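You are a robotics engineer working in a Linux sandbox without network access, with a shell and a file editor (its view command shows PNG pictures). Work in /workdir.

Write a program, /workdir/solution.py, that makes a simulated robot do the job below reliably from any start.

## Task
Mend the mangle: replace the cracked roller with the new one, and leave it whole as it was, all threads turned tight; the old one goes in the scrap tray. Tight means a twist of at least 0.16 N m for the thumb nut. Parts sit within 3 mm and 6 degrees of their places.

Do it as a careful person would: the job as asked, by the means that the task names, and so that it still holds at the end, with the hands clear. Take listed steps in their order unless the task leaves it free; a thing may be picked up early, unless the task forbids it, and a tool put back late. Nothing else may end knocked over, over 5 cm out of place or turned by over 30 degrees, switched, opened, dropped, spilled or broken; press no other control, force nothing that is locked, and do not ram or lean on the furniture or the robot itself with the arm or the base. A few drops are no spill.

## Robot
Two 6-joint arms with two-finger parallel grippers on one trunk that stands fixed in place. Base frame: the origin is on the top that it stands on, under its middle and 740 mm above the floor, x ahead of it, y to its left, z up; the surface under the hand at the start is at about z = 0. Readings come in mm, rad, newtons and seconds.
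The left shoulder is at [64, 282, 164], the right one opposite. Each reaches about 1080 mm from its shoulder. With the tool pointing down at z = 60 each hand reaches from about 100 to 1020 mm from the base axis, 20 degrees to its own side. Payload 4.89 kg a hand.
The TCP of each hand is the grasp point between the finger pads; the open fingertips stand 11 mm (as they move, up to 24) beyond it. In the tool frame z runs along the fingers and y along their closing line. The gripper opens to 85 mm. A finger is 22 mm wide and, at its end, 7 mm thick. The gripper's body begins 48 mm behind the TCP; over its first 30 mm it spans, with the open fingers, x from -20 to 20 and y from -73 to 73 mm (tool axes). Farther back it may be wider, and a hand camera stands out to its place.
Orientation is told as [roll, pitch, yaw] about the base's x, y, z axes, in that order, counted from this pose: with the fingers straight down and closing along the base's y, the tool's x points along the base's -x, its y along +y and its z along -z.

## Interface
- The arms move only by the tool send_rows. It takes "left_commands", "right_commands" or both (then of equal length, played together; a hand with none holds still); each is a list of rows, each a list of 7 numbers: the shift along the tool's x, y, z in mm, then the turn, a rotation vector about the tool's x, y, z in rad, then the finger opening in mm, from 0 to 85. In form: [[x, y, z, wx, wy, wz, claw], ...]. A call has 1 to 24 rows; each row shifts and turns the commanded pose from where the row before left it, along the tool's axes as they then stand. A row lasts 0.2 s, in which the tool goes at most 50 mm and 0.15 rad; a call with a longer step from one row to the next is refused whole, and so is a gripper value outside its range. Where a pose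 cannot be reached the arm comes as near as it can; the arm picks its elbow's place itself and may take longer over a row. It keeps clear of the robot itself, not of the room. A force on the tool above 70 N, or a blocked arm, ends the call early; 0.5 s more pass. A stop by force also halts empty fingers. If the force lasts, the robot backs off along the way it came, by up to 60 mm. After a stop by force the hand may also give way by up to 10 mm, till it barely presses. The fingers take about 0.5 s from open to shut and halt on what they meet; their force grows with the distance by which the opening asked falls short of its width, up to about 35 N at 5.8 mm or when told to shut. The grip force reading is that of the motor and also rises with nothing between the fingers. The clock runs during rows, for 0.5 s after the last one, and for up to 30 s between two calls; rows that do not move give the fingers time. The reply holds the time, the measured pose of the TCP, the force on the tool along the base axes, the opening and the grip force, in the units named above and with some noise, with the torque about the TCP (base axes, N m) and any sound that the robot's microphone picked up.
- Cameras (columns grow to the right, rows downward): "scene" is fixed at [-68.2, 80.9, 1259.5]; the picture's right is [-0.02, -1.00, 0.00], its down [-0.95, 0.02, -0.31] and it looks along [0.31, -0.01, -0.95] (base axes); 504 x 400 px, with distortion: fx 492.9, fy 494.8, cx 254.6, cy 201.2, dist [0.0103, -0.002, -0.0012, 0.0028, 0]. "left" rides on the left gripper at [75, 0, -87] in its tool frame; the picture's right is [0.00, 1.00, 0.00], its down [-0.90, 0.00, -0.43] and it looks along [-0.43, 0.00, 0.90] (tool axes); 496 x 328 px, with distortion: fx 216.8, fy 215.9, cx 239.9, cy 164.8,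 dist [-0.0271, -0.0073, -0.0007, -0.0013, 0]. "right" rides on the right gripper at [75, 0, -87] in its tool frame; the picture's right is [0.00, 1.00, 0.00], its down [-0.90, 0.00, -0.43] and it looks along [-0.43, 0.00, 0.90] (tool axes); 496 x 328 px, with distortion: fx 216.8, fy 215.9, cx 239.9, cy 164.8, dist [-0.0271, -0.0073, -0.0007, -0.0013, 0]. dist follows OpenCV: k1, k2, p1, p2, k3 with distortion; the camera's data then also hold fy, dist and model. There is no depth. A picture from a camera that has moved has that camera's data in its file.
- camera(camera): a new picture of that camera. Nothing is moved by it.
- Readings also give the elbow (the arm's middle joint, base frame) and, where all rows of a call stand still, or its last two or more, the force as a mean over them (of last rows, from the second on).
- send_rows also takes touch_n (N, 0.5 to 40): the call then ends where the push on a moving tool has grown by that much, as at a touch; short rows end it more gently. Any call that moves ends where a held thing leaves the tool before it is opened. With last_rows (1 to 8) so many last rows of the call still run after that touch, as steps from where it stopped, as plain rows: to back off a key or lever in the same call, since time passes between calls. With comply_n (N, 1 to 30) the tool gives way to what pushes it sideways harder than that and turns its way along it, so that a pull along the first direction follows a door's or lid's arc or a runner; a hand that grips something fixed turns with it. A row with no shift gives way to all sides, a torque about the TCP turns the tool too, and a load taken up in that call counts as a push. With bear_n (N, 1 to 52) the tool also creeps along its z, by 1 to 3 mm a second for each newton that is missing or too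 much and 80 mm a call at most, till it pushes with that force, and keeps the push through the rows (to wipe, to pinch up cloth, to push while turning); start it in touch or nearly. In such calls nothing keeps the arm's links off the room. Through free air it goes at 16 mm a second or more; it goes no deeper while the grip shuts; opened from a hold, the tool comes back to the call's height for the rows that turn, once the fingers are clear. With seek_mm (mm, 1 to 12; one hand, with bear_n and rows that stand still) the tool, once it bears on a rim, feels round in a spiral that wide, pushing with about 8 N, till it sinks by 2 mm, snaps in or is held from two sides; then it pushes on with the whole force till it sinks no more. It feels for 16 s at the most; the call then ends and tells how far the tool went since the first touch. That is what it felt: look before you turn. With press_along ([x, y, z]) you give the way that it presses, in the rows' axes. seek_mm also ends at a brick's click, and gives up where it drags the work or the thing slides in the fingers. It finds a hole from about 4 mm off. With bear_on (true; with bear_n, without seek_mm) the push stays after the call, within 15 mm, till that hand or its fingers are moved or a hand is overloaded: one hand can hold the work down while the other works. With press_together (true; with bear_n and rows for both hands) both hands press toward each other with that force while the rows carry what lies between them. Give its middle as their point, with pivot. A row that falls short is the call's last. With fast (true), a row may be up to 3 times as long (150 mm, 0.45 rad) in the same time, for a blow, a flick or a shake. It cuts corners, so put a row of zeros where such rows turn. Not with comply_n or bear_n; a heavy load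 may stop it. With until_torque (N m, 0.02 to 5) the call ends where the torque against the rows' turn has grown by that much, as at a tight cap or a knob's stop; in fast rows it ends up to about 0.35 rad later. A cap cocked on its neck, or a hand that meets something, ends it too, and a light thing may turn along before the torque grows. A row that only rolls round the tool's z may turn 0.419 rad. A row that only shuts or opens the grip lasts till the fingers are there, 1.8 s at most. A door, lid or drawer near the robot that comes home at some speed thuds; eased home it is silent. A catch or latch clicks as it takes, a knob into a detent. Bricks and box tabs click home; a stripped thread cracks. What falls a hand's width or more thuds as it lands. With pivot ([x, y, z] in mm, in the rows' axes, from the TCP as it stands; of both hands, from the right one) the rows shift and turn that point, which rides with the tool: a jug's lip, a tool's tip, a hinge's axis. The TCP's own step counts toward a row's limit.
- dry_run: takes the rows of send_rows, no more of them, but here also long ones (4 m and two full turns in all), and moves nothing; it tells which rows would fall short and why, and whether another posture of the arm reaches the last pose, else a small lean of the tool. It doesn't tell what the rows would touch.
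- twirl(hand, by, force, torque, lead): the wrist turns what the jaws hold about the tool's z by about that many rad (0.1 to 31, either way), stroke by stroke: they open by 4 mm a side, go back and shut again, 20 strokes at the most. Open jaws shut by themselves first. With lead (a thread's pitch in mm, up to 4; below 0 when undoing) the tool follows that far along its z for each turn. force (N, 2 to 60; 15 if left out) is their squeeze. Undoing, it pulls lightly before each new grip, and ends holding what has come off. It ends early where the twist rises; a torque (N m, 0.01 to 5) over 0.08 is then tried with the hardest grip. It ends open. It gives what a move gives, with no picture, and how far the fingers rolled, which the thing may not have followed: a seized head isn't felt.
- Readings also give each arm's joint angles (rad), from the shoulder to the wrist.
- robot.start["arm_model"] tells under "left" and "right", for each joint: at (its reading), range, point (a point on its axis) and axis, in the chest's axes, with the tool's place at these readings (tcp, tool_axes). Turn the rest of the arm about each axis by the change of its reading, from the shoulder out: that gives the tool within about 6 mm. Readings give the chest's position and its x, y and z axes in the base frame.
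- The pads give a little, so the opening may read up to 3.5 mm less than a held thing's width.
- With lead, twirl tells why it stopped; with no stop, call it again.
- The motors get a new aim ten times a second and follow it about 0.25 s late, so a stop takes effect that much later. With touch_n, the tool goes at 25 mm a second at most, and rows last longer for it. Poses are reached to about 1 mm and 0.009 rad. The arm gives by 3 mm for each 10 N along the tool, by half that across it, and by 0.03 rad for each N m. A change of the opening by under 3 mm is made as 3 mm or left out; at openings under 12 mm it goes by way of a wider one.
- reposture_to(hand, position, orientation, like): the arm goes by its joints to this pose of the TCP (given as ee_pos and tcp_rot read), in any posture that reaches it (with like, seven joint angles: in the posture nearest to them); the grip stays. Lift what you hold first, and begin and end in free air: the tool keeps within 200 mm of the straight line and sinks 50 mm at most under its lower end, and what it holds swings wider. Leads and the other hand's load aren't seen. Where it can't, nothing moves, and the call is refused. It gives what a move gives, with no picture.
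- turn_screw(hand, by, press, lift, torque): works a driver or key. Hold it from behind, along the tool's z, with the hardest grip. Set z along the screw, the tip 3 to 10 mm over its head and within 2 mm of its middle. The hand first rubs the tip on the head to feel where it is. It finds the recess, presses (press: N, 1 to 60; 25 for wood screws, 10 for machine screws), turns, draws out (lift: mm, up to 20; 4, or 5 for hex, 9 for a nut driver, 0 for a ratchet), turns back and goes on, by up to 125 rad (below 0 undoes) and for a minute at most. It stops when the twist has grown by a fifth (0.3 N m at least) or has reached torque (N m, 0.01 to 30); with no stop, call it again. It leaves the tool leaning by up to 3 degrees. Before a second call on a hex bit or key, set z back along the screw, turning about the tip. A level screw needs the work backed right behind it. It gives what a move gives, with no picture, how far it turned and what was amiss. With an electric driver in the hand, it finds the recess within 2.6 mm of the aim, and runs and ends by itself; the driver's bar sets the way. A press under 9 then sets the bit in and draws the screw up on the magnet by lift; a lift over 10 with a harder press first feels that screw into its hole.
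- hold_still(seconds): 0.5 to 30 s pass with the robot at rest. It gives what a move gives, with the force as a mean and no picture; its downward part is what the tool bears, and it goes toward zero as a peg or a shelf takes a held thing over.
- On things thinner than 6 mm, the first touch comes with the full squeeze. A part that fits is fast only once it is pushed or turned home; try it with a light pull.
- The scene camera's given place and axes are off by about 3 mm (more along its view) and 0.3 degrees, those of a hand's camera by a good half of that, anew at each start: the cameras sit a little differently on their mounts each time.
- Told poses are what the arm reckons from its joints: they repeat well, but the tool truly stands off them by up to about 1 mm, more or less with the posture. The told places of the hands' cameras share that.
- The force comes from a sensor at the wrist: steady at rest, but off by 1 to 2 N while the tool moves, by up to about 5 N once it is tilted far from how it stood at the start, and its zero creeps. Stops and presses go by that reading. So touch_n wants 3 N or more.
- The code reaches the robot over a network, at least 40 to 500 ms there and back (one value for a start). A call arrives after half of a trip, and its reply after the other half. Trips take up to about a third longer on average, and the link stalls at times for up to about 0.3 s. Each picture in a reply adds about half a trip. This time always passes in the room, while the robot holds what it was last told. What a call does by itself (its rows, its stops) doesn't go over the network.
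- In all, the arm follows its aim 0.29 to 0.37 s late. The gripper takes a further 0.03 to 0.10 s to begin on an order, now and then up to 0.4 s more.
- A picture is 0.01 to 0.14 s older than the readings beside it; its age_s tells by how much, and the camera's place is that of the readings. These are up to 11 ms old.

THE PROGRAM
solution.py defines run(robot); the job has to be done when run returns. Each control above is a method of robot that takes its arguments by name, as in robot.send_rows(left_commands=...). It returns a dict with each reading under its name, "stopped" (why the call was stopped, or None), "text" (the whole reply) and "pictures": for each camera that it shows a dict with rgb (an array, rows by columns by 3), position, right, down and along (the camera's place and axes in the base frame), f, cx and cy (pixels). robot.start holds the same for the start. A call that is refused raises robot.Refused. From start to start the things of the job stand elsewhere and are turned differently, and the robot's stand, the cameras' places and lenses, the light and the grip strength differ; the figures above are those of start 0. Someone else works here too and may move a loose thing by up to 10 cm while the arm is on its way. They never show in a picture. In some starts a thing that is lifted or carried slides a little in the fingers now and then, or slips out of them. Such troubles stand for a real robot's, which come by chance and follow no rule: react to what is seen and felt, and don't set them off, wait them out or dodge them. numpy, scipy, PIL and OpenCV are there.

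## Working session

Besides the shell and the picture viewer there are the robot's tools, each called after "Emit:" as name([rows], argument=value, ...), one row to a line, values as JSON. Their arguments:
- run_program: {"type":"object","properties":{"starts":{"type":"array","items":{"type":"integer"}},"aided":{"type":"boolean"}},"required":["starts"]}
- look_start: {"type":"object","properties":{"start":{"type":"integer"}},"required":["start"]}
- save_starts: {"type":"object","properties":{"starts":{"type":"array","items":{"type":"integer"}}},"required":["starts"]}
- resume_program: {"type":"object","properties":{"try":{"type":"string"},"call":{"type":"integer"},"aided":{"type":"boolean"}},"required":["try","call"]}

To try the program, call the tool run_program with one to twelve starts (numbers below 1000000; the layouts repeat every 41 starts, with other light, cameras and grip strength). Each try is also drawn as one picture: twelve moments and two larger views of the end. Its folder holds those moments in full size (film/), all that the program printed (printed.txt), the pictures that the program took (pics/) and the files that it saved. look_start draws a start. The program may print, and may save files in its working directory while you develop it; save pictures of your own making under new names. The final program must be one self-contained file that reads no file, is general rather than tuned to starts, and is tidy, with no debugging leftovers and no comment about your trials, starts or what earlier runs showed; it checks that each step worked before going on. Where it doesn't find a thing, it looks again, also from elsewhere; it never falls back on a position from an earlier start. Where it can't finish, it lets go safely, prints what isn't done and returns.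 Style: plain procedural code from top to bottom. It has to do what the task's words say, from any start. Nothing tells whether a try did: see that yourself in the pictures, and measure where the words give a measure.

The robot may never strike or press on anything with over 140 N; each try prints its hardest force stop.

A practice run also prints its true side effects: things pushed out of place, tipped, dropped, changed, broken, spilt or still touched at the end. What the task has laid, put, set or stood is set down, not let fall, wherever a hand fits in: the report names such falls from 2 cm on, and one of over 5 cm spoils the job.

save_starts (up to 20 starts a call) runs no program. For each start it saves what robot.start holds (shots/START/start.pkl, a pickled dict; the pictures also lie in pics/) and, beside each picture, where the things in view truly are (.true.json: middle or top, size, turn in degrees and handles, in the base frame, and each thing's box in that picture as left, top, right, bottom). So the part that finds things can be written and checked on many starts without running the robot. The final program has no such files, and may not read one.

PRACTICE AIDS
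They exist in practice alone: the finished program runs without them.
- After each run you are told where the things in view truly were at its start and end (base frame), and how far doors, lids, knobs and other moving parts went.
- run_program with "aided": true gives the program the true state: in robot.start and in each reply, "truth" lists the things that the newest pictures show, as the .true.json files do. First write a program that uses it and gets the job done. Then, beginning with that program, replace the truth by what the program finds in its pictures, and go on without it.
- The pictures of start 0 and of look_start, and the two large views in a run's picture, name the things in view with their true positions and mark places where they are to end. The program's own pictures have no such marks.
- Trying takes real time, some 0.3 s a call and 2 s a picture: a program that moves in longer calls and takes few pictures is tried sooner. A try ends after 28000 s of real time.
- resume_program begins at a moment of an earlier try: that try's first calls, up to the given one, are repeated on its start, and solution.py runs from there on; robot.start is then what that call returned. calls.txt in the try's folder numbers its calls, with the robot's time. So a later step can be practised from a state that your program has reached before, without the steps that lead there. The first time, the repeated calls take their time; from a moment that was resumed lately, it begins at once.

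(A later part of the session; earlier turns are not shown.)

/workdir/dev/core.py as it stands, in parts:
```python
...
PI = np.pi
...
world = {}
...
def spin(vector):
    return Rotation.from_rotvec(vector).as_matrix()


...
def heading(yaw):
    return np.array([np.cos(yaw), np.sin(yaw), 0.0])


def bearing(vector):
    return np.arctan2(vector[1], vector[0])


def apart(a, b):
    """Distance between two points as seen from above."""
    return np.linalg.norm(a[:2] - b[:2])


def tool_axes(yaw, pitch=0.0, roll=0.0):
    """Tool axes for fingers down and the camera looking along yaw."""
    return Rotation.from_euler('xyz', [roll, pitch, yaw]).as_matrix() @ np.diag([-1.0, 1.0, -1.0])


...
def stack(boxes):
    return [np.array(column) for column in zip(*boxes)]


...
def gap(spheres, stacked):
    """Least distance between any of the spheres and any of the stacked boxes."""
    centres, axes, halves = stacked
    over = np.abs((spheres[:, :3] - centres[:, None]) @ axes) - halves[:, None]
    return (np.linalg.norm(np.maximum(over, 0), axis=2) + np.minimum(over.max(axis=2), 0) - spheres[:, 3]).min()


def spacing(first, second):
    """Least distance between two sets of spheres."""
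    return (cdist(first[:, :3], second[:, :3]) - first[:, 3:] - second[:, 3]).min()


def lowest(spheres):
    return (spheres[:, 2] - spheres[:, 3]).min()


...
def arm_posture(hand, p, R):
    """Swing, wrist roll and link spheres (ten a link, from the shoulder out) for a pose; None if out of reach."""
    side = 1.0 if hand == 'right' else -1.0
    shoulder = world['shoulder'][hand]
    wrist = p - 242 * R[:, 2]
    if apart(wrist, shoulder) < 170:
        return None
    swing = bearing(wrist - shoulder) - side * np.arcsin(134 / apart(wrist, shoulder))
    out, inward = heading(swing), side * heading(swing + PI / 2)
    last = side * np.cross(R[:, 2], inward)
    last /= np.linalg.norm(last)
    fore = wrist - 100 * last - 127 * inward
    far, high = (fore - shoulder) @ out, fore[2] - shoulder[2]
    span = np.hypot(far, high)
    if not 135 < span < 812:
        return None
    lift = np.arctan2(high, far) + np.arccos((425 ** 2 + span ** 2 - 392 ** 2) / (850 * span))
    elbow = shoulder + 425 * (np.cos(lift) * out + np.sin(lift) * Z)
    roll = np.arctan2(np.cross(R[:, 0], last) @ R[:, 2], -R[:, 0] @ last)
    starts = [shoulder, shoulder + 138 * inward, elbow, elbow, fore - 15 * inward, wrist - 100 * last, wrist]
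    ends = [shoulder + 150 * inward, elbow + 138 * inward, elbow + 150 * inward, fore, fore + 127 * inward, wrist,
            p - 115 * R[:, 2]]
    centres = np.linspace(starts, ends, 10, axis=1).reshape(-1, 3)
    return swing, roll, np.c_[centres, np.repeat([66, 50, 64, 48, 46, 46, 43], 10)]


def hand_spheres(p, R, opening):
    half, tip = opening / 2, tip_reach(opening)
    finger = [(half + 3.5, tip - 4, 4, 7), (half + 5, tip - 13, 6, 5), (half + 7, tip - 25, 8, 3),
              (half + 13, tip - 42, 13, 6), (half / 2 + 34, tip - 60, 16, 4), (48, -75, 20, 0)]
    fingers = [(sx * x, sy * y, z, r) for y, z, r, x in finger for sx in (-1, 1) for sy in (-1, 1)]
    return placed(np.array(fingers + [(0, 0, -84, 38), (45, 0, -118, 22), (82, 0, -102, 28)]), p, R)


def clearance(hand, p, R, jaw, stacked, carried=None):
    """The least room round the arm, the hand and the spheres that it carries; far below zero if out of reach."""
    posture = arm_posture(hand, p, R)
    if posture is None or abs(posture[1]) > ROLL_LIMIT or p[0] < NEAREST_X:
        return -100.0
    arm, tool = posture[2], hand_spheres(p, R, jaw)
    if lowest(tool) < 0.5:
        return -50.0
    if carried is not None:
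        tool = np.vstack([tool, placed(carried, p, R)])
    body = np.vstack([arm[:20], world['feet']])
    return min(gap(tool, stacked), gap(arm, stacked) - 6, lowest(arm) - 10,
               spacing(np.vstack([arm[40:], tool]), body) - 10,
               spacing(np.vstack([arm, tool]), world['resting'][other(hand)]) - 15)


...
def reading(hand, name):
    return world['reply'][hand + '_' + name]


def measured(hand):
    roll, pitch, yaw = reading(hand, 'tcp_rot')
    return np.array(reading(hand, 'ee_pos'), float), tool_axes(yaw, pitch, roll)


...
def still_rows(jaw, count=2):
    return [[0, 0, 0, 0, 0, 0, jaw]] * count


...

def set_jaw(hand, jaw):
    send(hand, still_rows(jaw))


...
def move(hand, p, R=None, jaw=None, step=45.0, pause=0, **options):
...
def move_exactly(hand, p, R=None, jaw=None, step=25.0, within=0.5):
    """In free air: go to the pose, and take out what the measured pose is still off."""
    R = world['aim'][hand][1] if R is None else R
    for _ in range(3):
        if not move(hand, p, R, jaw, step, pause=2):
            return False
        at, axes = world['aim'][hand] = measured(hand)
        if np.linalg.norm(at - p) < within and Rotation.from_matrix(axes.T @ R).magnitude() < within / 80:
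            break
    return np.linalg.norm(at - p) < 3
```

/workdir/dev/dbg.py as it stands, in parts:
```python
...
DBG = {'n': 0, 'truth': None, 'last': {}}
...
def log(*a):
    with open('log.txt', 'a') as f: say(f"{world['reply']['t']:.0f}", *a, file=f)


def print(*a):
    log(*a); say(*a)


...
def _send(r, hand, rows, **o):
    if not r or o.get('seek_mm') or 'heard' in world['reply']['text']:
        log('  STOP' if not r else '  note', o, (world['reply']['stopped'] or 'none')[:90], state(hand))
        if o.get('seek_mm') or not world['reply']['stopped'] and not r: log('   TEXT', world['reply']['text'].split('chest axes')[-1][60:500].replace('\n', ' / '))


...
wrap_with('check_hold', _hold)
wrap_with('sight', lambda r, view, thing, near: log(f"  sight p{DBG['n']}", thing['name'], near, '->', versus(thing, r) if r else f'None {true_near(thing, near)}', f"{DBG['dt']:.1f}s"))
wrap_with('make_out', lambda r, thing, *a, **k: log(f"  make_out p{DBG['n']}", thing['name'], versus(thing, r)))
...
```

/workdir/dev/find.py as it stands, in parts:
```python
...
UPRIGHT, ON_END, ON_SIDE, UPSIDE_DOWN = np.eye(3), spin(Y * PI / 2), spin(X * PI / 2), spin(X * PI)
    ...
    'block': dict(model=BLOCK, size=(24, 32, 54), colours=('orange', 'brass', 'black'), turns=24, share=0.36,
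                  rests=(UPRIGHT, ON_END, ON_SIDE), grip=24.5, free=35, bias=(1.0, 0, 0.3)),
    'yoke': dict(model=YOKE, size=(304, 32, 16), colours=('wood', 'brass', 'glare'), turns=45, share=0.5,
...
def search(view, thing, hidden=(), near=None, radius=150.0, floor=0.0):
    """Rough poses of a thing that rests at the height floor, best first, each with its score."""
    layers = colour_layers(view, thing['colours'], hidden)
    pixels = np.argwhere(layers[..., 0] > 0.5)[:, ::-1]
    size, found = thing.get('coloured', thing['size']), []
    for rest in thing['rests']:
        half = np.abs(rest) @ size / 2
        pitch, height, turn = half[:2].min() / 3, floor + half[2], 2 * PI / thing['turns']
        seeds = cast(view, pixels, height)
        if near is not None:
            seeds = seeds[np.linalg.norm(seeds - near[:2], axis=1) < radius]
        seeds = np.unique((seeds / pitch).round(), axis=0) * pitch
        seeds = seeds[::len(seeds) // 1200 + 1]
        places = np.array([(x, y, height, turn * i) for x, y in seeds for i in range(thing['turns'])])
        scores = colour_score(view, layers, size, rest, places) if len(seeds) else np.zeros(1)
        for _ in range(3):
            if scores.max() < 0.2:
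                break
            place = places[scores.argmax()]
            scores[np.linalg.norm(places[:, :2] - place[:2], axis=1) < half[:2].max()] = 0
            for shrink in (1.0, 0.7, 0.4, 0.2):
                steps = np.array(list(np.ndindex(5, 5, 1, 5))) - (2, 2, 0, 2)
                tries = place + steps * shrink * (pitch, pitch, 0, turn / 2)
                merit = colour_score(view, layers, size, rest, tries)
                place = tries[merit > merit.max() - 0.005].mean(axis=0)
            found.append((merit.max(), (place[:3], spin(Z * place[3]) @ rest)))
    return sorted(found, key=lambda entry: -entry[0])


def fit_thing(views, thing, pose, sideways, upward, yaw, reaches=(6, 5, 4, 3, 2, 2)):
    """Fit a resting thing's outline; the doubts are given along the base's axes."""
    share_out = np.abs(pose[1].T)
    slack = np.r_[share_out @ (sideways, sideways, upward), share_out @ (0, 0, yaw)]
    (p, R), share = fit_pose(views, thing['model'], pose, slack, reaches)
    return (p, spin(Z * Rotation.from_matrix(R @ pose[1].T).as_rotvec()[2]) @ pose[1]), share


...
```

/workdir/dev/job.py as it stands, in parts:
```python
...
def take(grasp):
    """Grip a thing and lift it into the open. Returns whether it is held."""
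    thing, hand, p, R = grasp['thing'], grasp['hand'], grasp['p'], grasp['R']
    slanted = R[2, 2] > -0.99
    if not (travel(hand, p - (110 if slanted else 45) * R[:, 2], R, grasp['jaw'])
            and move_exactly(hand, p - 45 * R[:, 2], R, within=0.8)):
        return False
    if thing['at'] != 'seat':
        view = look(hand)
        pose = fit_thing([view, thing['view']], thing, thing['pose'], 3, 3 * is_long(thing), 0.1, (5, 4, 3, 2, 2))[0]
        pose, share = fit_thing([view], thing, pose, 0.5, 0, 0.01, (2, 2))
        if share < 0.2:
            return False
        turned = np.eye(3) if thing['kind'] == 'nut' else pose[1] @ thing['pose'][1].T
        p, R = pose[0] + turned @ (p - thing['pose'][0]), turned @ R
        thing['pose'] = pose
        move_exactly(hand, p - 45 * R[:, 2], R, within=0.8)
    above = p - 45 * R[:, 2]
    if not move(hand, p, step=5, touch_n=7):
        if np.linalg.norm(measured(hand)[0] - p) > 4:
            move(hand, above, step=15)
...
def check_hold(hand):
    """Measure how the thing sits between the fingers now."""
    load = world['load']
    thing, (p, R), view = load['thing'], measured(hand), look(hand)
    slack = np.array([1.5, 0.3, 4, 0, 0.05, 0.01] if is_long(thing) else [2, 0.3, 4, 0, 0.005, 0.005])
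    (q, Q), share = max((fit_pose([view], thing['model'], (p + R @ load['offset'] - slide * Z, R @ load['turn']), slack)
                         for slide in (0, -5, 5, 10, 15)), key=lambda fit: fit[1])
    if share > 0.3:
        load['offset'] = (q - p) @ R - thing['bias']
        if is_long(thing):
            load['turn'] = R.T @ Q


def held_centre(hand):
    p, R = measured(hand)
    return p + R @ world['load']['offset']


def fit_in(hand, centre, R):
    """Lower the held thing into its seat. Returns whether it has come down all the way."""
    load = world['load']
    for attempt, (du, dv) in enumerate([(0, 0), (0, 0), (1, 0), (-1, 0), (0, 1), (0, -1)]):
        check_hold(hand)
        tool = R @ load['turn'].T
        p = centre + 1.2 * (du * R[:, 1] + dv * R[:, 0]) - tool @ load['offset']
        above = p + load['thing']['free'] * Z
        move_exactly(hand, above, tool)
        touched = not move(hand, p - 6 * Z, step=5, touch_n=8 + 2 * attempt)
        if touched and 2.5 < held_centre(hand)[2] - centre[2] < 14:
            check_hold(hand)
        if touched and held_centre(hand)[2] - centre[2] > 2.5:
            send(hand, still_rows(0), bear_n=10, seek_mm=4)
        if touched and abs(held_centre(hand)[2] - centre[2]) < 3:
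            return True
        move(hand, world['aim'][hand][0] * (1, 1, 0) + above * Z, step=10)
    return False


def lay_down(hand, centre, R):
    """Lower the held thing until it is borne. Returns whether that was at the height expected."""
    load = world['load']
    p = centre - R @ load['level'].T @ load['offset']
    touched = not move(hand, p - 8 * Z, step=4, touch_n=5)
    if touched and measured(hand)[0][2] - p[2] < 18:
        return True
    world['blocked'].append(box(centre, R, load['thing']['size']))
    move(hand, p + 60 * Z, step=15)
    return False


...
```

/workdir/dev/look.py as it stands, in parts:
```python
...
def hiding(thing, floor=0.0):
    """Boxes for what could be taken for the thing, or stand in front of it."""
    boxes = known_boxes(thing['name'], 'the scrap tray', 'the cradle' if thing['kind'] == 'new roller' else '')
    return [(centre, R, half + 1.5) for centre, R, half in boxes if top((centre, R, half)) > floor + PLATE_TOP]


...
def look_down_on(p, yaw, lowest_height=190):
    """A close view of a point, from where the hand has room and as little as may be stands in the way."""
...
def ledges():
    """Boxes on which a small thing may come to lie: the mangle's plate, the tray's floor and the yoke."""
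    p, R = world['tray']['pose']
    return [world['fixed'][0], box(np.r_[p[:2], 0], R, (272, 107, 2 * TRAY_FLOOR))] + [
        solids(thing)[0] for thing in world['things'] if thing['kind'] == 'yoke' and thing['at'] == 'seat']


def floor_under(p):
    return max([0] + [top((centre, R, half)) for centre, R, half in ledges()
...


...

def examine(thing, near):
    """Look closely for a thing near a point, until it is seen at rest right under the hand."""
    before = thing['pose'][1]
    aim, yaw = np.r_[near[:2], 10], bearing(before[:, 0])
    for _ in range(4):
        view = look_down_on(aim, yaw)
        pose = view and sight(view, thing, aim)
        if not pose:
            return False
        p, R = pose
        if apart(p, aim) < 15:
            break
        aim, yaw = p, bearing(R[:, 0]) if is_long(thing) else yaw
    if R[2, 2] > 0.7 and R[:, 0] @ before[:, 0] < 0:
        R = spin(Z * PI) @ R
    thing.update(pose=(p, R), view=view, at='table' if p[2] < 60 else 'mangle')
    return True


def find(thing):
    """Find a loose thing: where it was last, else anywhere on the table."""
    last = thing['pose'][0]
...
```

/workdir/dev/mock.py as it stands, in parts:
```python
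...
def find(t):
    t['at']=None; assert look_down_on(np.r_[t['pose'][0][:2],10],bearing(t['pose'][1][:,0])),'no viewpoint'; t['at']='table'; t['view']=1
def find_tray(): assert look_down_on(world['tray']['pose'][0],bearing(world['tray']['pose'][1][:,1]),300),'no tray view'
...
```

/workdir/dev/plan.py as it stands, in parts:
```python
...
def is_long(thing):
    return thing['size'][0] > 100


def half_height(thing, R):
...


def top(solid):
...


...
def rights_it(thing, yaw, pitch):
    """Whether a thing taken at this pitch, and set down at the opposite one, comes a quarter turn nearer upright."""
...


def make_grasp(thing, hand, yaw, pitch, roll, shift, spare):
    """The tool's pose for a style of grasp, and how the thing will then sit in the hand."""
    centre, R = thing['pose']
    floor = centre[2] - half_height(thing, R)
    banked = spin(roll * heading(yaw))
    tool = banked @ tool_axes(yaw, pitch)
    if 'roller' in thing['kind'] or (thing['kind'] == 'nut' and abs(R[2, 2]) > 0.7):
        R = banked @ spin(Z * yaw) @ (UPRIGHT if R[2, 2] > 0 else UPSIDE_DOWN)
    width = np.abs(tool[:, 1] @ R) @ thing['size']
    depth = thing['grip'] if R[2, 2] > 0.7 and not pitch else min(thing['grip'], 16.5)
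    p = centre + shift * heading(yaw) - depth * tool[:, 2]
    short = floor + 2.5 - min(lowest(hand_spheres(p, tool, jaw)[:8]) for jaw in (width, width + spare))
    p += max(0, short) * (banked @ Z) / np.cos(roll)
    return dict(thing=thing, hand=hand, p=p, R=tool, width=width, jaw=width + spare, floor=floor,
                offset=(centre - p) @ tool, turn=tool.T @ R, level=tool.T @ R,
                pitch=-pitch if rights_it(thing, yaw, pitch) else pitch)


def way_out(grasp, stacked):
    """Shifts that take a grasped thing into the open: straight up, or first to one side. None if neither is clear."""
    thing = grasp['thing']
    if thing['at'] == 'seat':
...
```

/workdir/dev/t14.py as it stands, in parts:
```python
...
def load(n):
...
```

```bash
cd /workdir/dev && cat > ed.py <<'EOF'
def sub(f,a,b,n=1):
    s=open('/workdir/dev/'+f).read(); assert s.count(a)>=1,(f,a); open('/workdir/dev/'+f,'w').write(s.replace(a,b) if n==0 else s.replace(a,b,n))
def func(f,name,new):
    """replace a whole top-level function"""
    import re
    s=open('/workdir/dev/'+f).read(); m=re.search(r'^def '+name+r'\(.*?(?=^\n\n(?:def |# ---|\Z)|\Z)',s,re.S|re.M); assert m,name
    open('/workdir/dev/'+f,'w').write(s[:m.start()]+new.strip('\n')+'\n'+s[m.end():])
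EOF
python3 - <<'EOF'
exec(open('/workdir/dev/ed.py').read())
sub('core.py','135 < span < 812','162 < span < 812')
sub('core.py',"spacing(np.vstack([arm[40:], tool]), body) - 10,","spacing(np.vstack([arm[40:], tool]), body) - 22,")
sub('core.py','''def set_jaw(hand, jaw):''','''def touched():
    """Whether the last call was ended by a touch."""
    return bool(world['reply']['stopped'])


def set_jaw(hand, jaw):''')
sub('find.py',"rests=(UPRIGHT, ON_END, ON_SIDE), grip=24.5","rests=(UPRIGHT, UPSIDE_DOWN, ON_END, ON_SIDE), grip=24.5")
sub('find.py','''        for _ in range(3):
            if scores.max() < 0.2:''','''        peaks = []
        for _ in range(4):
            if scores.max() < 0.2:''')
sub('find.py','''            found.append((merit.max(), (place[:3], spin(Z * place[3]) @ rest)))
''','''            if not any(apart(place, peak) < 3 and abs(np.sin(place[3] - peak[3])) < 0.15 for peak in peaks):
                peaks.append(place)
                found.append((merit.max(), (place[:3], spin(Z * place[3]) @ rest)))
''')
func('look.py','sight','''
def variants(thing, p, R):
    """Poses that the colours alone cannot tell apart."""
    if is_long(thing):
        return [(p + shift * R[:, 0], R) for shift in (0, -14, 14, -28, 28)]
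    return [(p, R)] if abs(R[2, 2]) > 0.7 else [(p, R), (p, spin(PI * Z) @ R)]


def sight(views, thing, near):
    """The pose near a point at which the thing's colours and outline fit close views best, or None."""
    floors = [0] + [top(ledge) for ledge in ledges()
                    if not is_long(thing) and gap(np.array([[*near[:2], top(ledge), 0]]), stack([ledge])) < 100]
    best, best_merit = None, 0.0
    for floor, view in itertools.product(floors, views):
        for score, rough in search(view, thing, hiding(thing, floor), near, 150 if len(views) == 1 else 30, floor):
            if score > 0.4 and (is_long(thing) or floor_under(rough[0]) == floor):
                for pose in variants(thing, *rough):
                    pose, share = fit_thing(views, thing, pose, 6, 6 * is_long(thing), 0.3)
                    merit = share + 0.2 * score - apart(pose[0], near) / 2000
                    if share + max(score - 0.6, 0) / 2 > thing['share'] and merit > best_merit:
                        best, best_merit = pose, merit
    return best
''')
func('look.py','examine','''
def examine(thing, near):
    """Look closely for a thing near a point. A small one that is not as it was left is looked at from three sides."""
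    left_at, before = thing['pose']
    aim, yaw, views = np.r_[near[:2], 10], bearing(before[:, 0]), []
    for _ in range(7):
        view = look_down_on(aim, yaw + len(views) * PI / 2, 100 if views else 190)
        pose = view and sight(views + [view], thing, aim)
        if not pose:
            return False
        p, R = pose
        views = views + [view] if apart(p, aim) < 15 else []
        as_left = np.linalg.norm(p - left_at) < 10 and min(R[2, 2], before[2, 2]) > 0.7
        if len(views) >= (1 if is_long(thing) or as_left else 3):
            if R[2, 2] > 0.7 and R[:, 0] @ before[:, 0] < 0:
                R = spin(Z * PI) @ R
            thing.update(pose=(p, R), views=views, at='table' if p[2] < 60 else 'mangle')
            return True
        aim, yaw = p, bearing(R[:, 0]) if is_long(thing) else yaw
    return False
''')
func('plan.py','make_grasp','''
def make_grasp(thing, hand, yaw, pitch, roll, shift, spare):
    """The tool's pose for a style of grasp, and how the thing will then sit in the hand."""
    centre, R = thing['pose']
    below = half_height(thing, R)
    banked = spin(roll * heading(yaw))
    tool = banked @ tool_axes(yaw, pitch)
    if 'roller' in thing['kind'] or (thing['kind'] == 'nut' and abs(R[2, 2]) > 0.7):
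        R = banked @ spin(Z * yaw) @ (UPRIGHT if R[2, 2] > 0 else UPSIDE_DOWN)
    turn, width = tool.T @ R, np.abs(tool[:, 1] @ R) @ thing['size']
    depth = thing['grip'] if R[2, 2] > 0.7 and not pitch else min(thing['grip'], 16.5)
    offset = depth * Z - shift * heading(yaw) @ tool
    pitch = -pitch if rights_it(thing, yaw, pitch) else pitch
    laid = tool_axes(yaw, pitch)
    for axes, height in ((tool, below), (laid, half_height(thing, laid @ turn))):
        tips = min(lowest(hand_spheres(-axes @ offset, axes, jaw)[:8]) for jaw in (width, width + spare))
        up = axes[2] * (1, 0, 1)
        offset -= max(0, 2.5 - height - tips) * up / (up @ up)
    return dict(thing=thing, hand=hand, p=centre - tool @ offset, R=tool, width=width, jaw=width + spare,
                offset=offset, turn=turn, level=turn, pitch=pitch)
''')
sub('job.py',"fit_thing([view, thing['view']], thing,","fit_thing([view] + thing['views'], thing,")
sub('job.py',"        if share < 0.2:\n","        if share < (0.2 if pose[1][2, 2] > 0.7 else 0.14):\n")
sub('job.py',"for slide in (0, -5, 5, 10, 15)), key","for slide in (0, -5, 5, 10, 15, 20)), key")
sub('job.py','''        touched = not move(hand, p - 6 * Z, step=5, touch_n=8 + 2 * attempt)
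        if touched and 2.5 < held_centre(hand)[2] - centre[2] < 14:
            check_hold(hand)
        if touched and held_centre(hand)[2] - centre[2] > 2.5:
            send(hand, still_rows(0), bear_n=10, seek_mm=4)
        if touched and abs(held_centre(hand)[2] - centre[2]) < 3:
            return True
''','''        move(hand, p - 6 * Z, step=5, touch_n=8 + 2 * attempt)
        if touched():
            if held_centre(hand)[2] - centre[2] > 2.5:
                check_hold(hand)
            if held_centre(hand)[2] - centre[2] > 2.5:
                send(hand, still_rows(0), bear_n=10, seek_mm=4)
            if abs(held_centre(hand)[2] - centre[2]) < 3:
                return True
''')
sub('job.py','''    touched = not move(hand, p - 8 * Z, step=4, touch_n=5)
    if touched and measured(hand)[0][2] - p[2] < 18:
''','''    move(hand, p - 8 * Z, step=4, touch_n=5)
    slid_far = reading(hand, 'opening') < load['width'] - 6
    if touched() and measured(hand)[0][2] - p[2] < (30 if slid_far else 20):
''')
sub('mock.py',"t['view']=1","t['views']=[]")
sub('dbg.py',"lambda r, view, thing, near: log(f\"  sight p{DBG['n']}\"","lambda r, views, thing, near: log(f\"  sight p{DBG['n']} x{len(views)}\"")
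sub('dbg.py',"""up {pose[1][2].round(1)}\"""","""z {pose[1][:, 2].round(1)}\"""")
sub('dbg.py',"""        if o.get('seek_mm') or not world['reply']['stopped'] and not r: log('   TEXT', world['reply']['text'].split('chest axes')[-1][60:500].replace('\\n', ' / '))
""","""        if not world['reply']['stopped'] and not r: log('   TEXT', ' / '.join(l for l in world['reply']['text'].split('\\n') if not l.startswith(('left_', 'right_', 'chest', 't:')))[:300])
""")
EOF
cat > sab.py <<'EOF'


# ======== harness: opens the fingers on purpose, to practise the recovery
SAB = {'rng': None, 'left': None, 'first': True}
_send0, _bring0, _take0 = send, bring, take


def bring(thing, goal):
    if SAB['rng'] is None:
        SAB['rng'] = np.random.default_rng(int(world['robot'].start['pictures']['scene']['rgb'].sum()) + SALT)
        SAB['kind'] = FOCUS[SAB['rng'].integers(len(FOCUS))]; print('FOCUS', SAB['kind'])
    SAB['first'] = True
    return _bring0(thing, goal)


def take(grasp):
    hit = grasp['thing']['kind'].endswith(SAB['kind']) and SAB['rng'].random() < (1 if SAB['first'] else 0.15)
    SAB['left'] = int(SAB['rng'].integers(3, 42)) if hit else None
    r = _take0(grasp)
    if r: SAB['first'] = False
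    return r


def send(hand, rows, **o):
    if world['load'] and SAB['left'] is not None:
        if len(rows) > SAB['left']:
            n, SAB['left'], SAB['first'] = SAB['left'], None, False
            rows = [list(r) for r in rows[:n + 1]]
            for r in rows[-2:]: r[6] = min(85, reading(hand, 'opening') + 12)
            load, world['load'] = world['load'], None
            _send0(hand, rows + still_rows(rows[-1][6], 1)); world['load'] = load
            return _send0(hand, still_rows(0, 4))
        SAB['left'] -= len(rows)
    return _send0(hand, rows, **o)


SALT, FOCUS = 0, ['nut', 'block', 'yoke', 'roller']
EOF
./build.sh sab.py; python3 mock.py 1 2 3 5 10 11 16 20 30 32 33 37 2>&1 | cut -c1-330
```

```text
1534 ../solution.py
1 o [ 348. -250.] right 88/-100 [new roller>seat l e[11.  0. -9.] off[-15.  -0.   8.] j58 way[ 0.  0. 45.] 0.1s] park n[ 152. -205.]| n[-118.  155.]| y[ 272. -145.]- b[152. -85.]| b[122.  95.]| rows 1345 8s
2 o [348.   0.] right 88/88 (route r [348. 100. 228.]>[680. 125.  92.] 3 0.6s) [new roller>seat l e[ 0.  0. -7.] off[0. 0. 8.] j58 way[ 0.  0. 45.] 0.0s] (route r [680. 125.  95.]>[348. 100. 238.] 3 0.6s) park n[-118. -205.]| n[152.   5.]| y[ 272. -115.]- b[ 152. -115.]| b[332. 125.]| rows 1264 9s
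3 o [298.   0.] right 88/88 [new roller>seat l e[ 0.  0. 17.] off[0. 0. 8.] j58 way[ 0.  0. 45.] 0.0s] park n[ 112. -205.]| n[142.  65.]| y[232. -55.]- b[142. -85.]| b[352.  65.]| rows 1377 10s
5 o [248. 150.] right 81/88 [new roller>seat r e[23.  0. 96.] off[-0.  0. 13.] j58 way[ 0.  0. 45.] 0.0s] park n[ 132. -175.]| n[132. -85.]| y[ 252. -175.]- b[ 342. -115.]| b[342. -25.]| rows 1204 9s
10 o [298. -50.] right 88/88 [new roller>seat l e[23.  0.  6.] off[-0.  0. 13.] j58 way[ 0.  0. 45.] 0.4s] park n[ 112. -205.]- n[142. 125.]| y[232. -85.]- b[ 142. -115.]| b[142.  35.]| rows 1377 10s
11 o [348.  50.] right 88/88 [new roller>seat r e[23.  0.  9.] off[-15.   0.  13.] j58 way[ 0.  0. 45.] 0.8s] park n[-118. -205.]| n[152. 125.]| y[242. -85.]- b[ 122. -205.]| b[122.  35.]| rows 1196 9s
16 o [348.  50.] right 88/88 [new roller>seat r e[  0.   0. -74.] off[0. 0. 8.] j58 way[ 0.  0. 45.] 0.0s] park n[-118. -205.]| n[152. -55.]| y[ 272. -175.]- b[ 122. -205.]| b[  2. 215.]- rows 1216 9s
20 o [298.   0.] right 88/88 [new roller>seat r e[-23.   0.  66.] off[ 0.  0. 13.] j58 way[ 0.  0. 45.] 0.1s] park n[ 112. -205.]| n[142. 125.]| y[232. -85.]- b[ 142. -115.]| b[ 82. 215.]| rows 1273 10s
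30 o [348. -50.] right 88/88 [new roller>seat none 0.1s] [new roller>table r e[  0.   0. -81.] off[55. -0.  8.] j58 way[ 0.  0. 45.] 0.7s] [new roller>seat r e[ 0.  0. 90.] off[0. 0. 8.] j58 way[ 0.  0. 45.] 0.0s] park n[ 122. -205.]| n[-118.  215.]| y[ 242. -205.]- b[ 122. -115.]| b[  2. 215.]- n[152. 125.]- rows 1369 11s
32 o [198. 200.] right 47/-100 [new roller>seat none 0.1s] [new roller>table r e[ 0.  0. 80.] off[-35.   0.   8.] j58 way[ 0.  0. 45.] 0.2s] [new roller>seat r e[ 0.  0. 90.] off[0. 0. 8.] j58 way[ 0.  0. 45.] 0.0s] park n[ 122. -205.]| n[272. -25.]| y[ 242. -265.]- b[ 362. -115.]| b[362. -25.]| n[ 362. -325.]- rows 1270 10s
33 o [248. 250.] right 33/5 [new roller>seat none 0.1s] [new roller>table r e[ -36.  -16. -173.] off[ 5.  0. 21.] j58 way[ 0.  0. 45.] 0.4s] [new roller>seat r e[ 0.  0. 90.] off[0. 0. 8.] j58 way[ 0.  0. 45.] 0.0s] park n[ 132. -175.]| n[132.  95.]| y[252. -55.]- b[132. -85.]| b[132.   5.]| n[342. -25.]- rows 1478 11s
37 o [248. 250.] right 33/6 [new roller>seat none 0.1s] [new roller>table r e[  0.  20. -75.] off[52.  0. 27.] j58 way[ 0.  0. 45.] 0.6s] [new roller>seat r e[ 0.  0. 90.] off[0. 0. 8.] j58 way[ 0.  0. 45.] 0.0s] park n[ 132. -175.]| n[252. -85.]| y[ 342. -115.]- b[ 222. -175.]| b[ 252. -265.]| n[ 312. -445.]- rows 1290 9s
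```

Emit:
run_program(starts=[2,3,6,8,10,11,12,13,15,16,17,20], aided=true)

```text
start 2: the program ran to its end; ended at 661 s after 333 calls; force stops 0; side effects: none; picture: runs/019_start2/film.png
truly, at the start (base frame, mm): new roller middle [443.0, 188.0, 21.0], turned 173.0 degrees; bearing block middle [348.0, 100.0, 166.0], turned -90.0 degrees; bearing block middle [348.0, -100.0, 166.0], turned -90.0 degrees; yoke bar middle [347.0, 0.0, 201.0], turned -90.0 degrees; thumb nut middle [348.0, 137.0, 217.0], turned -90.0 degrees; thumb nut middle [348.0, -137.0, 217.0], turned -90.0 degrees; cracked roller middle [349.0, 0.0, 130.0], turned -90.0 degrees; scrap top [368.0, -345.0, 4.0], turned -90.0 degrees; cranked lower roller middle [348.0, -19.0, 84.0], turned to 0.0 degrees (shut 0.0, open 360.0)
truly, at the end (base frame, mm): 
truly, parts that move: cranked lower roller turns from 0 (shut) to 360 (open) degrees: 0 at the start, 0 to 0 on the way, 0 at the end
FOCUS yoke
DROPPED the left nut
DROPPED the yoke
Stopped: the yoke lies where it cannot be taken. Not done: the yoke (seat), the right nut (seat), the right nut (tightened), the left nut (seat), the left nut (tightened)

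start 3: the program ran to its end; ended at 1074 s after 543 calls; force stops 0; side effects: wr scrap was pushed out of place; picture: runs/019_start3/film.png
truly, at the start (base frame, mm): new roller middle [238.0, 227.0, 21.0], turned 17.0 degrees; bearing block middle [298.0, 100.0, 166.0], turned -90.0 degrees; bearing block middle [298.0, -100.0, 166.0], turned -90.0 degrees; yoke bar middle [297.0, 0.0, 201.0], turned -90.0 degrees; thumb nut middle [298.0, 137.0, 217.0], turned -90.0 degrees; thumb nut middle [298.0, -137.0, 217.0], turned -90.0 degrees; cracked roller middle [299.0, 0.0, 130.0], turned -90.0 degrees; scrap top [318.0, -345.0, 4.0], turned -90.0 degrees; mangle leaflet middle [529.0, 370.0, 133.0], turned -86.0 degrees; cranked lower roller middle [298.0, -19.0, 84.0], turned to 0.0 degrees (shut 0.0, open 360.0)
truly, at the end (base frame, mm): new roller middle [297.0, 1.0, 130.0], turned 90.0 degrees; bearing block middle [298.0, 100.0, 166.0], turned -90.0 degrees; bearing block middle [299.0, -99.0, 166.0], turned -90.0 degrees; yoke bar middle [298.0, 0.0, 201.0], turned -90.0 degrees; thumb nut middle [298.0, 137.0, 217.0], turned 112.0 degrees; thumb nut middle [298.0, -137.0, 217.0], turned -91.0 degrees; cracked roller middle [318.0, -402.0, 25.0], turned -178.0 degrees; scrap top [316.0, -399.0, 4.0], turned -87.0 degrees
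truly, parts that move: cranked lower roller turns from 0 (shut) to 360 (open) degrees: 0 at the start, -7.8 to 0.2 on the way, -7.8 at the end
FOCUS roller
DROPPED the cracked roller
DROPPED the new roller
the right nut is tight at 0.46 N m
the left nut is tight at 0.60 N m
The mangle is mended.

start 6: the program ran to its end; ended at 1537 s after 721 calls; force stops 0; side effects: none; picture: runs/019_start6/film.png
truly, at the start (base frame, mm): new roller middle [313.0, 307.0, 21.0], turned 32.0 degrees; bearing block middle [348.0, 150.0, 166.0], turned -90.0 degrees; bearing block middle [348.0, -50.0, 166.0], turned -90.0 degrees; yoke bar middle [347.0, 50.0, 201.0], turned -90.0 degrees; thumb nut middle [348.0, 187.0, 217.0], turned -90.0 degrees; thumb nut middle [348.0, -87.0, 217.0], turned -90.0 degrees; cracked roller middle [349.0, 50.0, 130.0], turned -90.0 degrees; scrap top [368.0, -295.0, 4.0], turned -90.0 degrees; mangle leaflet middle [633.0, 376.0, 133.0], turned -78.0 degrees; cranked lower roller middle [348.0, 31.0, 84.0], turned to 0.0 degrees (shut 0.0, open 360.0)
truly, at the end (base frame, mm): new roller middle [349.0, 51.0, 130.0], turned 90.0 degrees; bearing block middle [348.0, 150.0, 166.0], turned -90.0 degrees; bearing block middle [348.0, -50.0, 166.0], turned -90.0 degrees; yoke bar middle [347.0, 49.0, 201.0], turned -90.0 degrees; thumb nut middle [348.0, 187.0, 217.0], turned 67.0 degrees; thumb nut middle [348.0, -87.0, 217.0], turned 40.0 degrees; cracked roller middle [368.0, -303.0, 25.0], turned -180.0 degrees; scrap top [368.0, -295.0, 4.0], turned -90.0 degrees
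truly, parts that move: cranked lower roller turns from 0 (shut) to 360 (open) degrees: 0 at the start, 0 to 0.1 on the way, 0.1 at the end
FOCUS block
DROPPED the left block
DROPPED the right block
DROPPED the left block
DROPPED the left block
DROPPED the left block
the right nut is tight at 0.50 N m
the left nut is tight at 0.51 N m
The mangle is mended.

start 8: the program ran to its end; ended at 1515 s after 948 calls; force stops 0; side effects: none; picture: runs/019_start8/film.png
truly, at the start (base frame, mm): new roller middle [371.0, 235.0, 21.0], turned -174.0 degrees; bearing block middle [298.0, 100.0, 166.0], turned -90.0 degrees; bearing block middle [298.0, -100.0, 166.0], turned -90.0 degrees; yoke bar middle [297.0, 0.0, 201.0], turned -90.0 degrees; thumb nut middle [298.0, 137.0, 217.0], turned -90.0 degrees; thumb nut middle [298.0, -137.0, 217.0], turned -90.0 degrees; cracked roller middle [299.0, 0.0, 130.0], turned -90.0 degrees; scrap top [318.0, -345.0, 4.0], turned -90.0 degrees; cranked lower roller middle [298.0, -19.0, 84.0], turned to 0.0 degrees (shut 0.0, open 360.0)
truly, at the end (base frame, mm): new roller middle [297.0, 1.0, 130.0], turned -90.0 degrees; bearing block middle [299.0, 99.0, 166.0], turned -90.0 degrees; bearing block middle [299.0, -100.0, 166.0], turned -90.0 degrees; yoke bar middle [298.0, 1.0, 201.0], turned -90.0 degrees; thumb nut middle [298.0, 137.0, 217.0], turned -115.0 degrees; thumb nut middle [298.0, -137.0, 217.0], turned -160.0 degrees; cracked roller middle [319.0, -343.0, 25.0], turned 180.0 degrees; scrap top [318.0, -345.0, 4.0], turned -90.0 degrees
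truly, parts that move: cranked lower roller turns from 0 (shut) to 360 (open) degrees: 0 at the start, 0 to 0.2 on the way, 0.2 at the end
FOCUS yoke
DROPPED the yoke
DROPPED the yoke
DROPPED the right nut
the right nut is tight at 0.49 N m
the left nut is tight at 0.56 N m
The mangle is mended.

start 10: the program ran to its end; ended at 484 s after 225 calls; force stops 0; side effects: wr worn was dropped, not set down; picture: runs/019_start10/film.png
truly, at the start (base frame, mm): new roller middle [355.0, 255.0, 36.0], turned 6.0 degrees; bearing block middle [298.0, 50.0, 166.0], turned -90.0 degrees; bearing block middle [298.0, -150.0, 166.0], turned -90.0 degrees; yoke bar middle [298.0, -50.0, 201.0], turned -90.0 degrees; thumb nut middle [298.0, 87.0, 217.0], turned -90.0 degrees; thumb nut middle [298.0, -187.0, 217.0], turned -90.0 degrees; cracked roller middle [298.0, -50.0, 130.0], turned -90.0 degrees; scrap top [318.0, -395.0, 4.0], turned -90.0 degrees; cranked lower roller middle [298.0, -69.0, 84.0], turned to 0.0 degrees (shut 0.0, open 360.0)
truly, at the end (base frame, mm): new roller middle [355.0, 255.0, 36.0], turned 6.0 degrees; bearing block middle [440.0, -8.0, 27.0], turned 0.0 degrees; bearing block middle [440.0, -160.0, 27.0], turned -180.0 degrees; yoke bar middle [530.0, -129.0, 8.0], turned -90.0 degrees; thumb nut middle [441.0, 81.0, 8.0], turned -120.0 degrees; thumb nut middle [410.0, -248.0, 8.0], turned 157.0 degrees; cracked roller middle [353.0, -87.0, 90.0], turned -178.0 degrees; scrap top [318.0, -395.0, 4.0], turned -90.0 degrees; cranked lower roller middle [298.0, -69.0, 84.0], turned to -5.3 degrees (shut 0.0, open 360.0)
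truly, parts that move: cranked lower roller turns from 0 (shut) to 360 (open) degrees: 0 at the start, -5.3 to 0.4 on the way, -5.3 at the end
FOCUS roller
DROPPED the cracked roller
Stopped: the cracked roller lies where it cannot be taken. Not done: the cracked roller (tray), the new roller (seat), the right block (seat), the left block (seat), the yoke (seat), the right nut (seat), the right nut (tightened), the left nut (seat), the left nut (tightened)

start 11: the program ran to its end; ended at 1295 s after 696 calls; force stops 0; side effects: pressed on wall valet w with the arm or base; picture: runs/019_start11/film.png
truly, at the start (base frame, mm): new roller middle [284.0, 322.0, 21.0], turned -171.0 degrees; bearing block middle [348.0, 150.0, 166.0], turned -90.0 degrees; bearing block middle [348.0, -50.0, 166.0], turned -90.0 degrees; yoke bar middle [347.0, 50.0, 201.0], turned -90.0 degrees; thumb nut middle [348.0, 187.0, 217.0], turned -90.0 degrees; thumb nut middle [348.0, -87.0, 217.0], turned -90.0 degrees; cracked roller middle [349.0, 50.0, 130.0], turned -90.0 degrees; scrap top [368.0, -295.0, 4.0], turned -90.0 degrees; cranked lower roller middle [348.0, 31.0, 84.0], turned to 0.0 degrees (shut 0.0, open 360.0)
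truly, at the end (base frame, mm): new roller middle [284.0, 322.0, 21.0], turned -171.0 degrees; bearing block middle [347.0, 150.0, 166.0], turned -90.0 degrees; bearing block middle [347.0, -51.0, 166.0], turned -90.0 degrees; yoke bar middle [590.0, -125.0, 8.0], turned -90.0 degrees; thumb nut middle [471.0, 84.0, 8.0], turned -102.0 degrees; thumb nut middle [230.0, -155.0, 8.0], turned 40.0 degrees; cracked roller middle [349.0, 50.0, 130.0], turned -90.0 degrees; roller cradle middle [358.0, 380.0, 13.0], turned 0.0 degrees
truly, parts that move: cranked lower roller turns from 0 (shut) to 360 (open) degrees: 0 at the start, 0 to 0 on the way, 0 at the end
FOCUS block
DROPPED the right block
Stopped: the right block is not to be found. Not done: the right block (table), the left block (table), the cracked roller (tray), the new roller (seat), the right block (seat), the left block (seat), the yoke (seat), the right nut (seat), the right nut (tightened), the left nut (seat), the left nut (tightened)

start 12: the program ran to its end; ended at 615 s after 318 calls; force stops 0; side effects: wr worn was dropped, not set down; picture: runs/019_start12/film.png
truly, at the start (base frame, mm): new roller middle [370.0, 371.0, 21.0], turned 2.0 degrees; bearing block middle [348.0, 50.0, 166.0], turned -90.0 degrees; bearing block middle [348.0, -150.0, 166.0], turned -90.0 degrees; yoke bar middle [347.0, -50.0, 201.0], turned -90.0 degrees; thumb nut middle [348.0, 87.0, 217.0], turned -90.0 degrees; thumb nut middle [348.0, -187.0, 217.0], turned -90.0 degrees; cracked roller middle [349.0, -50.0, 130.0], turned -90.0 degrees; scrap top [368.0, -395.0, 4.0], turned -90.0 degrees; cranked lower roller middle [348.0, -69.0, 84.0], turned to 0.0 degrees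 (shut 0.0, open 360.0)
truly, at the end (base frame, mm): new roller middle [370.0, 371.0, 21.0], turned 2.0 degrees; bearing block middle [351.0, 171.0, 27.0], turned 90.0 degrees; bearing block middle [231.0, -250.0, 27.0], turned 180.0 degrees; yoke bar middle [591.0, -129.0, 8.0], turned -90.0 degrees; thumb nut middle [231.0, 171.0, 8.0], turned 58.0 degrees; thumb nut middle [472.0, -250.0, 8.0], turned 66.0 degrees; cracked roller middle [299.0, -92.0, 92.0], turned 147.0 degrees; scrap top [368.0, -395.0, 4.0], turned -90.0 degrees; cranked lower roller middle [347.0, -69.0, 84.0], turned to -15.4 degrees (shut 0.0, open 360.0)
truly, parts that move: cranked lower roller turns from 0 (shut) to 360 (open) degrees: 0 at the start, -15.4 to 0.2 on the way, -15.4 at the end
FOCUS roller
DROPPED the cracked roller
DROPPED the cracked roller
Stopped: the cracked roller lies where it cannot be taken. Not done: the cracked roller (tray), the new roller (seat), the right block (seat), the left block (seat), the yoke (seat), the right nut (seat), the right nut (tightened), the left nut (seat), the left nut (tightened)

start 13: the program ran to its end; ended at 1124 s after 606 calls; force stops 0; side effects: none; picture: runs/019_start13/film.png
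truly, at the start (base frame, mm): new roller middle [283.0, 329.0, 36.0], turned -13.0 degrees; bearing block middle [348.0, 150.0, 166.0], turned -90.0 degrees; bearing block middle [348.0, -50.0, 166.0], turned -90.0 degrees; yoke bar middle [348.0, 50.0, 201.0], turned -90.0 degrees; thumb nut middle [348.0, 187.0, 217.0], turned -90.0 degrees; thumb nut middle [348.0, -87.0, 217.0], turned -90.0 degrees; cracked roller middle [348.0, 50.0, 130.0], turned -90.0 degrees; scrap top [368.0, -295.0, 4.0], turned -90.0 degrees; mangle leaflet middle [572.0, 439.0, 133.0], turned -106.0 degrees; cranked lower roller middle [348.0, 31.0, 84.0], turned to 0.0 degrees (shut 0.0, open 360.0)
truly, at the end (base frame, mm): new roller middle [349.0, 50.0, 130.0], turned 90.0 degrees; bearing block middle [347.0, 150.0, 166.0], turned -90.0 degrees; bearing block middle [348.0, -50.0, 166.0], turned -90.0 degrees; yoke bar middle [348.0, 49.0, 201.0], turned -90.0 degrees; thumb nut middle [348.0, 187.0, 217.0], turned 92.0 degrees; thumb nut middle [348.0, -87.0, 217.0], turned -68.0 degrees; cracked roller middle [368.0, -298.0, 25.0], turned -180.0 degrees; scrap top [368.0, -295.0, 4.0], turned -90.0 degrees
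truly, parts that move: cranked lower roller turns from 0 (shut) to 360 (open) degrees: 0 at the start, -1.1 to 1.7 on the way, 1.5 at the end
FOCUS roller
DROPPED the cracked roller
DROPPED the new roller
the right nut is tight at 0.55 N m
the left nut is tight at 0.63 N m
The mangle is mended.

start 15: the program ran to its end; ended at 1124 s after 608 calls; force stops 0; side effects: wr nut0 was dropped, not set down; wr nut1 was dropped, not set down; picture: runs/019_start15/film.png
truly, at the start (base frame, mm): new roller middle [204.0, 167.0, 21.0], turned -127.0 degrees; bearing block middle [298.0, 100.0, 166.0], turned -90.0 degrees; bearing block middle [298.0, -100.0, 166.0], turned -90.0 degrees; yoke bar middle [297.0, 0.0, 201.0], turned -90.0 degrees; thumb nut middle [298.0, 137.0, 217.0], turned -90.0 degrees; thumb nut middle [298.0, -137.0, 217.0], turned -90.0 degrees; cracked roller middle [299.0, 0.0, 130.0], turned -90.0 degrees; scrap top [318.0, -345.0, 4.0], turned -90.0 degrees; scrap tray middle [318.0, -345.0, 15.0], turned -90.0 degrees; cranked lower roller middle [298.0, -19.0, 84.0], turned to 0.0 degrees (shut 0.0, open 360.0)
truly, at the end (base frame, mm): new roller middle [298.0, 0.0, 130.0], turned -90.0 degrees; bearing block middle [299.0, 101.0, 166.0], turned -90.0 degrees; bearing block middle [299.0, -99.0, 166.0], turned -90.0 degrees; yoke bar middle [298.0, -1.0, 201.0], turned -90.0 degrees; thumb nut middle [298.0, 137.0, 217.0], turned -84.0 degrees; thumb nut middle [298.0, -137.0, 217.0], turned 110.0 degrees; cracked roller middle [320.0, -341.0, 25.0], turned 180.0 degrees; scrap top [318.0, -345.0, 4.0], turned -90.0 degrees
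truly, parts that move: cranked lower roller turns from 0 (shut) to 360 (open) degrees: 0 at the start, -0.8 to 0 on the way, -0.8 at the end
FOCUS nut
DROPPED the right nut
DROPPED the left nut
DROPPED the right nut
the right nut is tight at 0.60 N m
DROPPED the left nut
DROPPED the left nut
the left nut is tight at 0.44 N m
The mangle is mended.

start 16: the program ran to its end; ended at 1102 s after 557 calls; force stops 0; side effects: none; picture: runs/019_start16/film.png
truly, at the start (base frame, mm): new roller middle [512.0, 250.0, 21.0], turned 106.0 degrees; bearing block middle [348.0, 150.0, 166.0], turned -90.0 degrees; bearing block middle [348.0, -50.0, 166.0], turned -90.0 degrees; yoke bar middle [348.0, 50.0, 201.0], turned -90.0 degrees; thumb nut middle [348.0, 187.0, 217.0], turned -90.0 degrees; thumb nut middle [348.0, -87.0, 217.0], turned -90.0 degrees; cracked roller middle [348.0, 50.0, 130.0], turned -90.0 degrees; scrap top [368.0, -295.0, 4.0], turned -90.0 degrees
truly, at the end (base frame, mm): new roller middle [349.0, 51.0, 130.0], turned -90.0 degrees; bearing block middle [348.0, 150.0, 166.0], turned -90.0 degrees; bearing block middle [347.0, -50.0, 166.0], turned -90.0 degrees; yoke bar middle [348.0, 50.0, 201.0], turned -90.0 degrees; thumb nut middle [348.0, 187.0, 217.0], turned 52.0 degrees; thumb nut middle [348.0, -87.0, 217.0], turned -70.0 degrees; cracked roller middle [369.0, -297.0, 25.0], turned -180.0 degrees; scrap top [369.0, -295.0, 4.0], turned -90.0 degrees
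truly, parts that move: cranked lower roller turns from 0 (shut) to 360 (open) degrees: 0 at the start, 0 to 0 on the way, -0 at the end
FOCUS nut
DROPPED the left nut
DROPPED the left block
DROPPED the right nut
the right nut is tight at 0.45 N m
DROPPED the left nut
the left nut is tight at 0.53 N m
The mangle is mended.

start 17: the program ran to its end; ended at 1842 s after 950 calls; force stops 0; side effects: none; picture: runs/019_start17/film.png
truly, at the start (base frame, mm): new roller middle [277.0, 201.0, 21.0], turned 169.0 degrees; bearing block middle [298.0, 100.0, 166.0], turned -90.0 degrees; bearing block middle [298.0, -100.0, 166.0], turned -90.0 degrees; yoke bar middle [297.0, 0.0, 201.0], turned -90.0 degrees; thumb nut middle [298.0, 137.0, 217.0], turned -90.0 degrees; thumb nut middle [298.0, -137.0, 217.0], turned -90.0 degrees; cracked roller middle [299.0, 0.0, 130.0], turned -90.0 degrees; scrap top [318.0, -345.0, 4.0], turned -90.0 degrees; mangle leaflet middle [553.0, 345.0, 133.0], turned -94.0 degrees; cranked lower roller middle [298.0, -19.0, 84.0], turned to 0.0 degrees (shut 0.0, open 360.0)
truly, at the end (base frame, mm): new roller middle [298.0, -1.0, 130.0], turned 90.0 degrees; bearing block middle [230.0, 219.0, 13.0], turned 180.0 degrees; bearing block middle [297.0, -99.0, 166.0], turned -90.0 degrees; yoke bar middle [530.0, -82.0, 8.0], turned -90.0 degrees; thumb nut middle [441.0, 39.0, 8.0], turned -110.0 degrees; thumb nut middle [410.0, -202.0, 8.0], turned -113.0 degrees; cracked roller middle [316.0, -350.0, 25.0], turned 180.0 degrees; scrap top [318.0, -345.0, 4.0], turned -90.0 degrees; cranked lower roller middle [298.0, -19.0, 84.0], turned to -0.2 degrees (shut 0.0, open 360.0); roller cradle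 middle [308.0, 330.0, 13.0], turned 0.0 degrees
truly, parts that move: cranked lower roller turns from 0 (shut) to 360 (open) degrees: 0 at the start, -0.6 to 0 on the way, -0.2 at the end
FOCUS block
DROPPED the right block
DROPPED the left block
DROPPED the right block
DROPPED the left block
DROPPED the left block
DROPPED the left block
Stopped: the left block could not be brought to the seat. Not done: the left block (seat), the yoke (seat), the right nut (seat), the right nut (tightened), the left nut (seat), the left nut (tightened)

start 20: the program ran to its end; ended at 597 s after 291 calls; force stops 0; side effects: none; picture: runs/019_start20/film.png
truly, at the start (base frame, mm): new roller middle [202.0, 159.0, 21.0], turned -114.0 degrees; bearing block middle [298.0, 100.0, 166.0], turned -90.0 degrees; bearing block middle [298.0, -100.0, 166.0], turned -90.0 degrees; yoke bar middle [297.0, 0.0, 201.0], turned -90.0 degrees; thumb nut middle [298.0, 137.0, 217.0], turned -90.0 degrees; thumb nut middle [298.0, -137.0, 217.0], turned -90.0 degrees; cracked roller middle [299.0, 0.0, 130.0], turned -90.0 degrees; scrap top [318.0, -345.0, 4.0], turned -90.0 degrees; cranked lower roller middle [298.0, -19.0, 84.0], turned to 0.0 degrees (shut 0.0, open 360.0)
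truly, at the end (base frame, mm): new roller middle [202.0, 159.0, 21.0], turned -114.0 degrees; bearing block middle [380.0, 218.0, 27.0], turned -180.0 degrees; bearing block middle [438.0, -80.0, 27.0], turned 180.0 degrees; yoke bar middle [559.0, -52.0, 8.0], turned -90.0 degrees; thumb nut middle [439.0, 68.0, 8.0], turned -112.0 degrees; thumb nut middle [409.0, -201.0, 8.0], turned -112.0 degrees; cracked roller middle [356.0, -344.0, 31.0], turned -180.0 degrees; scrap top [319.0, -344.0, 4.0], turned -90.0 degrees; scrap tray middle [319.0, -344.0, 15.0], turned -90.0 degrees
truly, parts that move: cranked lower roller turns from 0 (shut) to 360 (open) degrees: 0 at the start, 0 to 0.3 on the way, 0.3 at the end
FOCUS roller
DROPPED the cracked roller
DROPPED the cracked roller
Stopped: the cracked roller lies where it cannot be taken. Not done: the cracked roller (tray), the new roller (seat), the right block (seat), the left block (seat), the yoke (seat), the right nut (seat), the right nut (tightened), the left nut (seat), the left nut (tightened)
```

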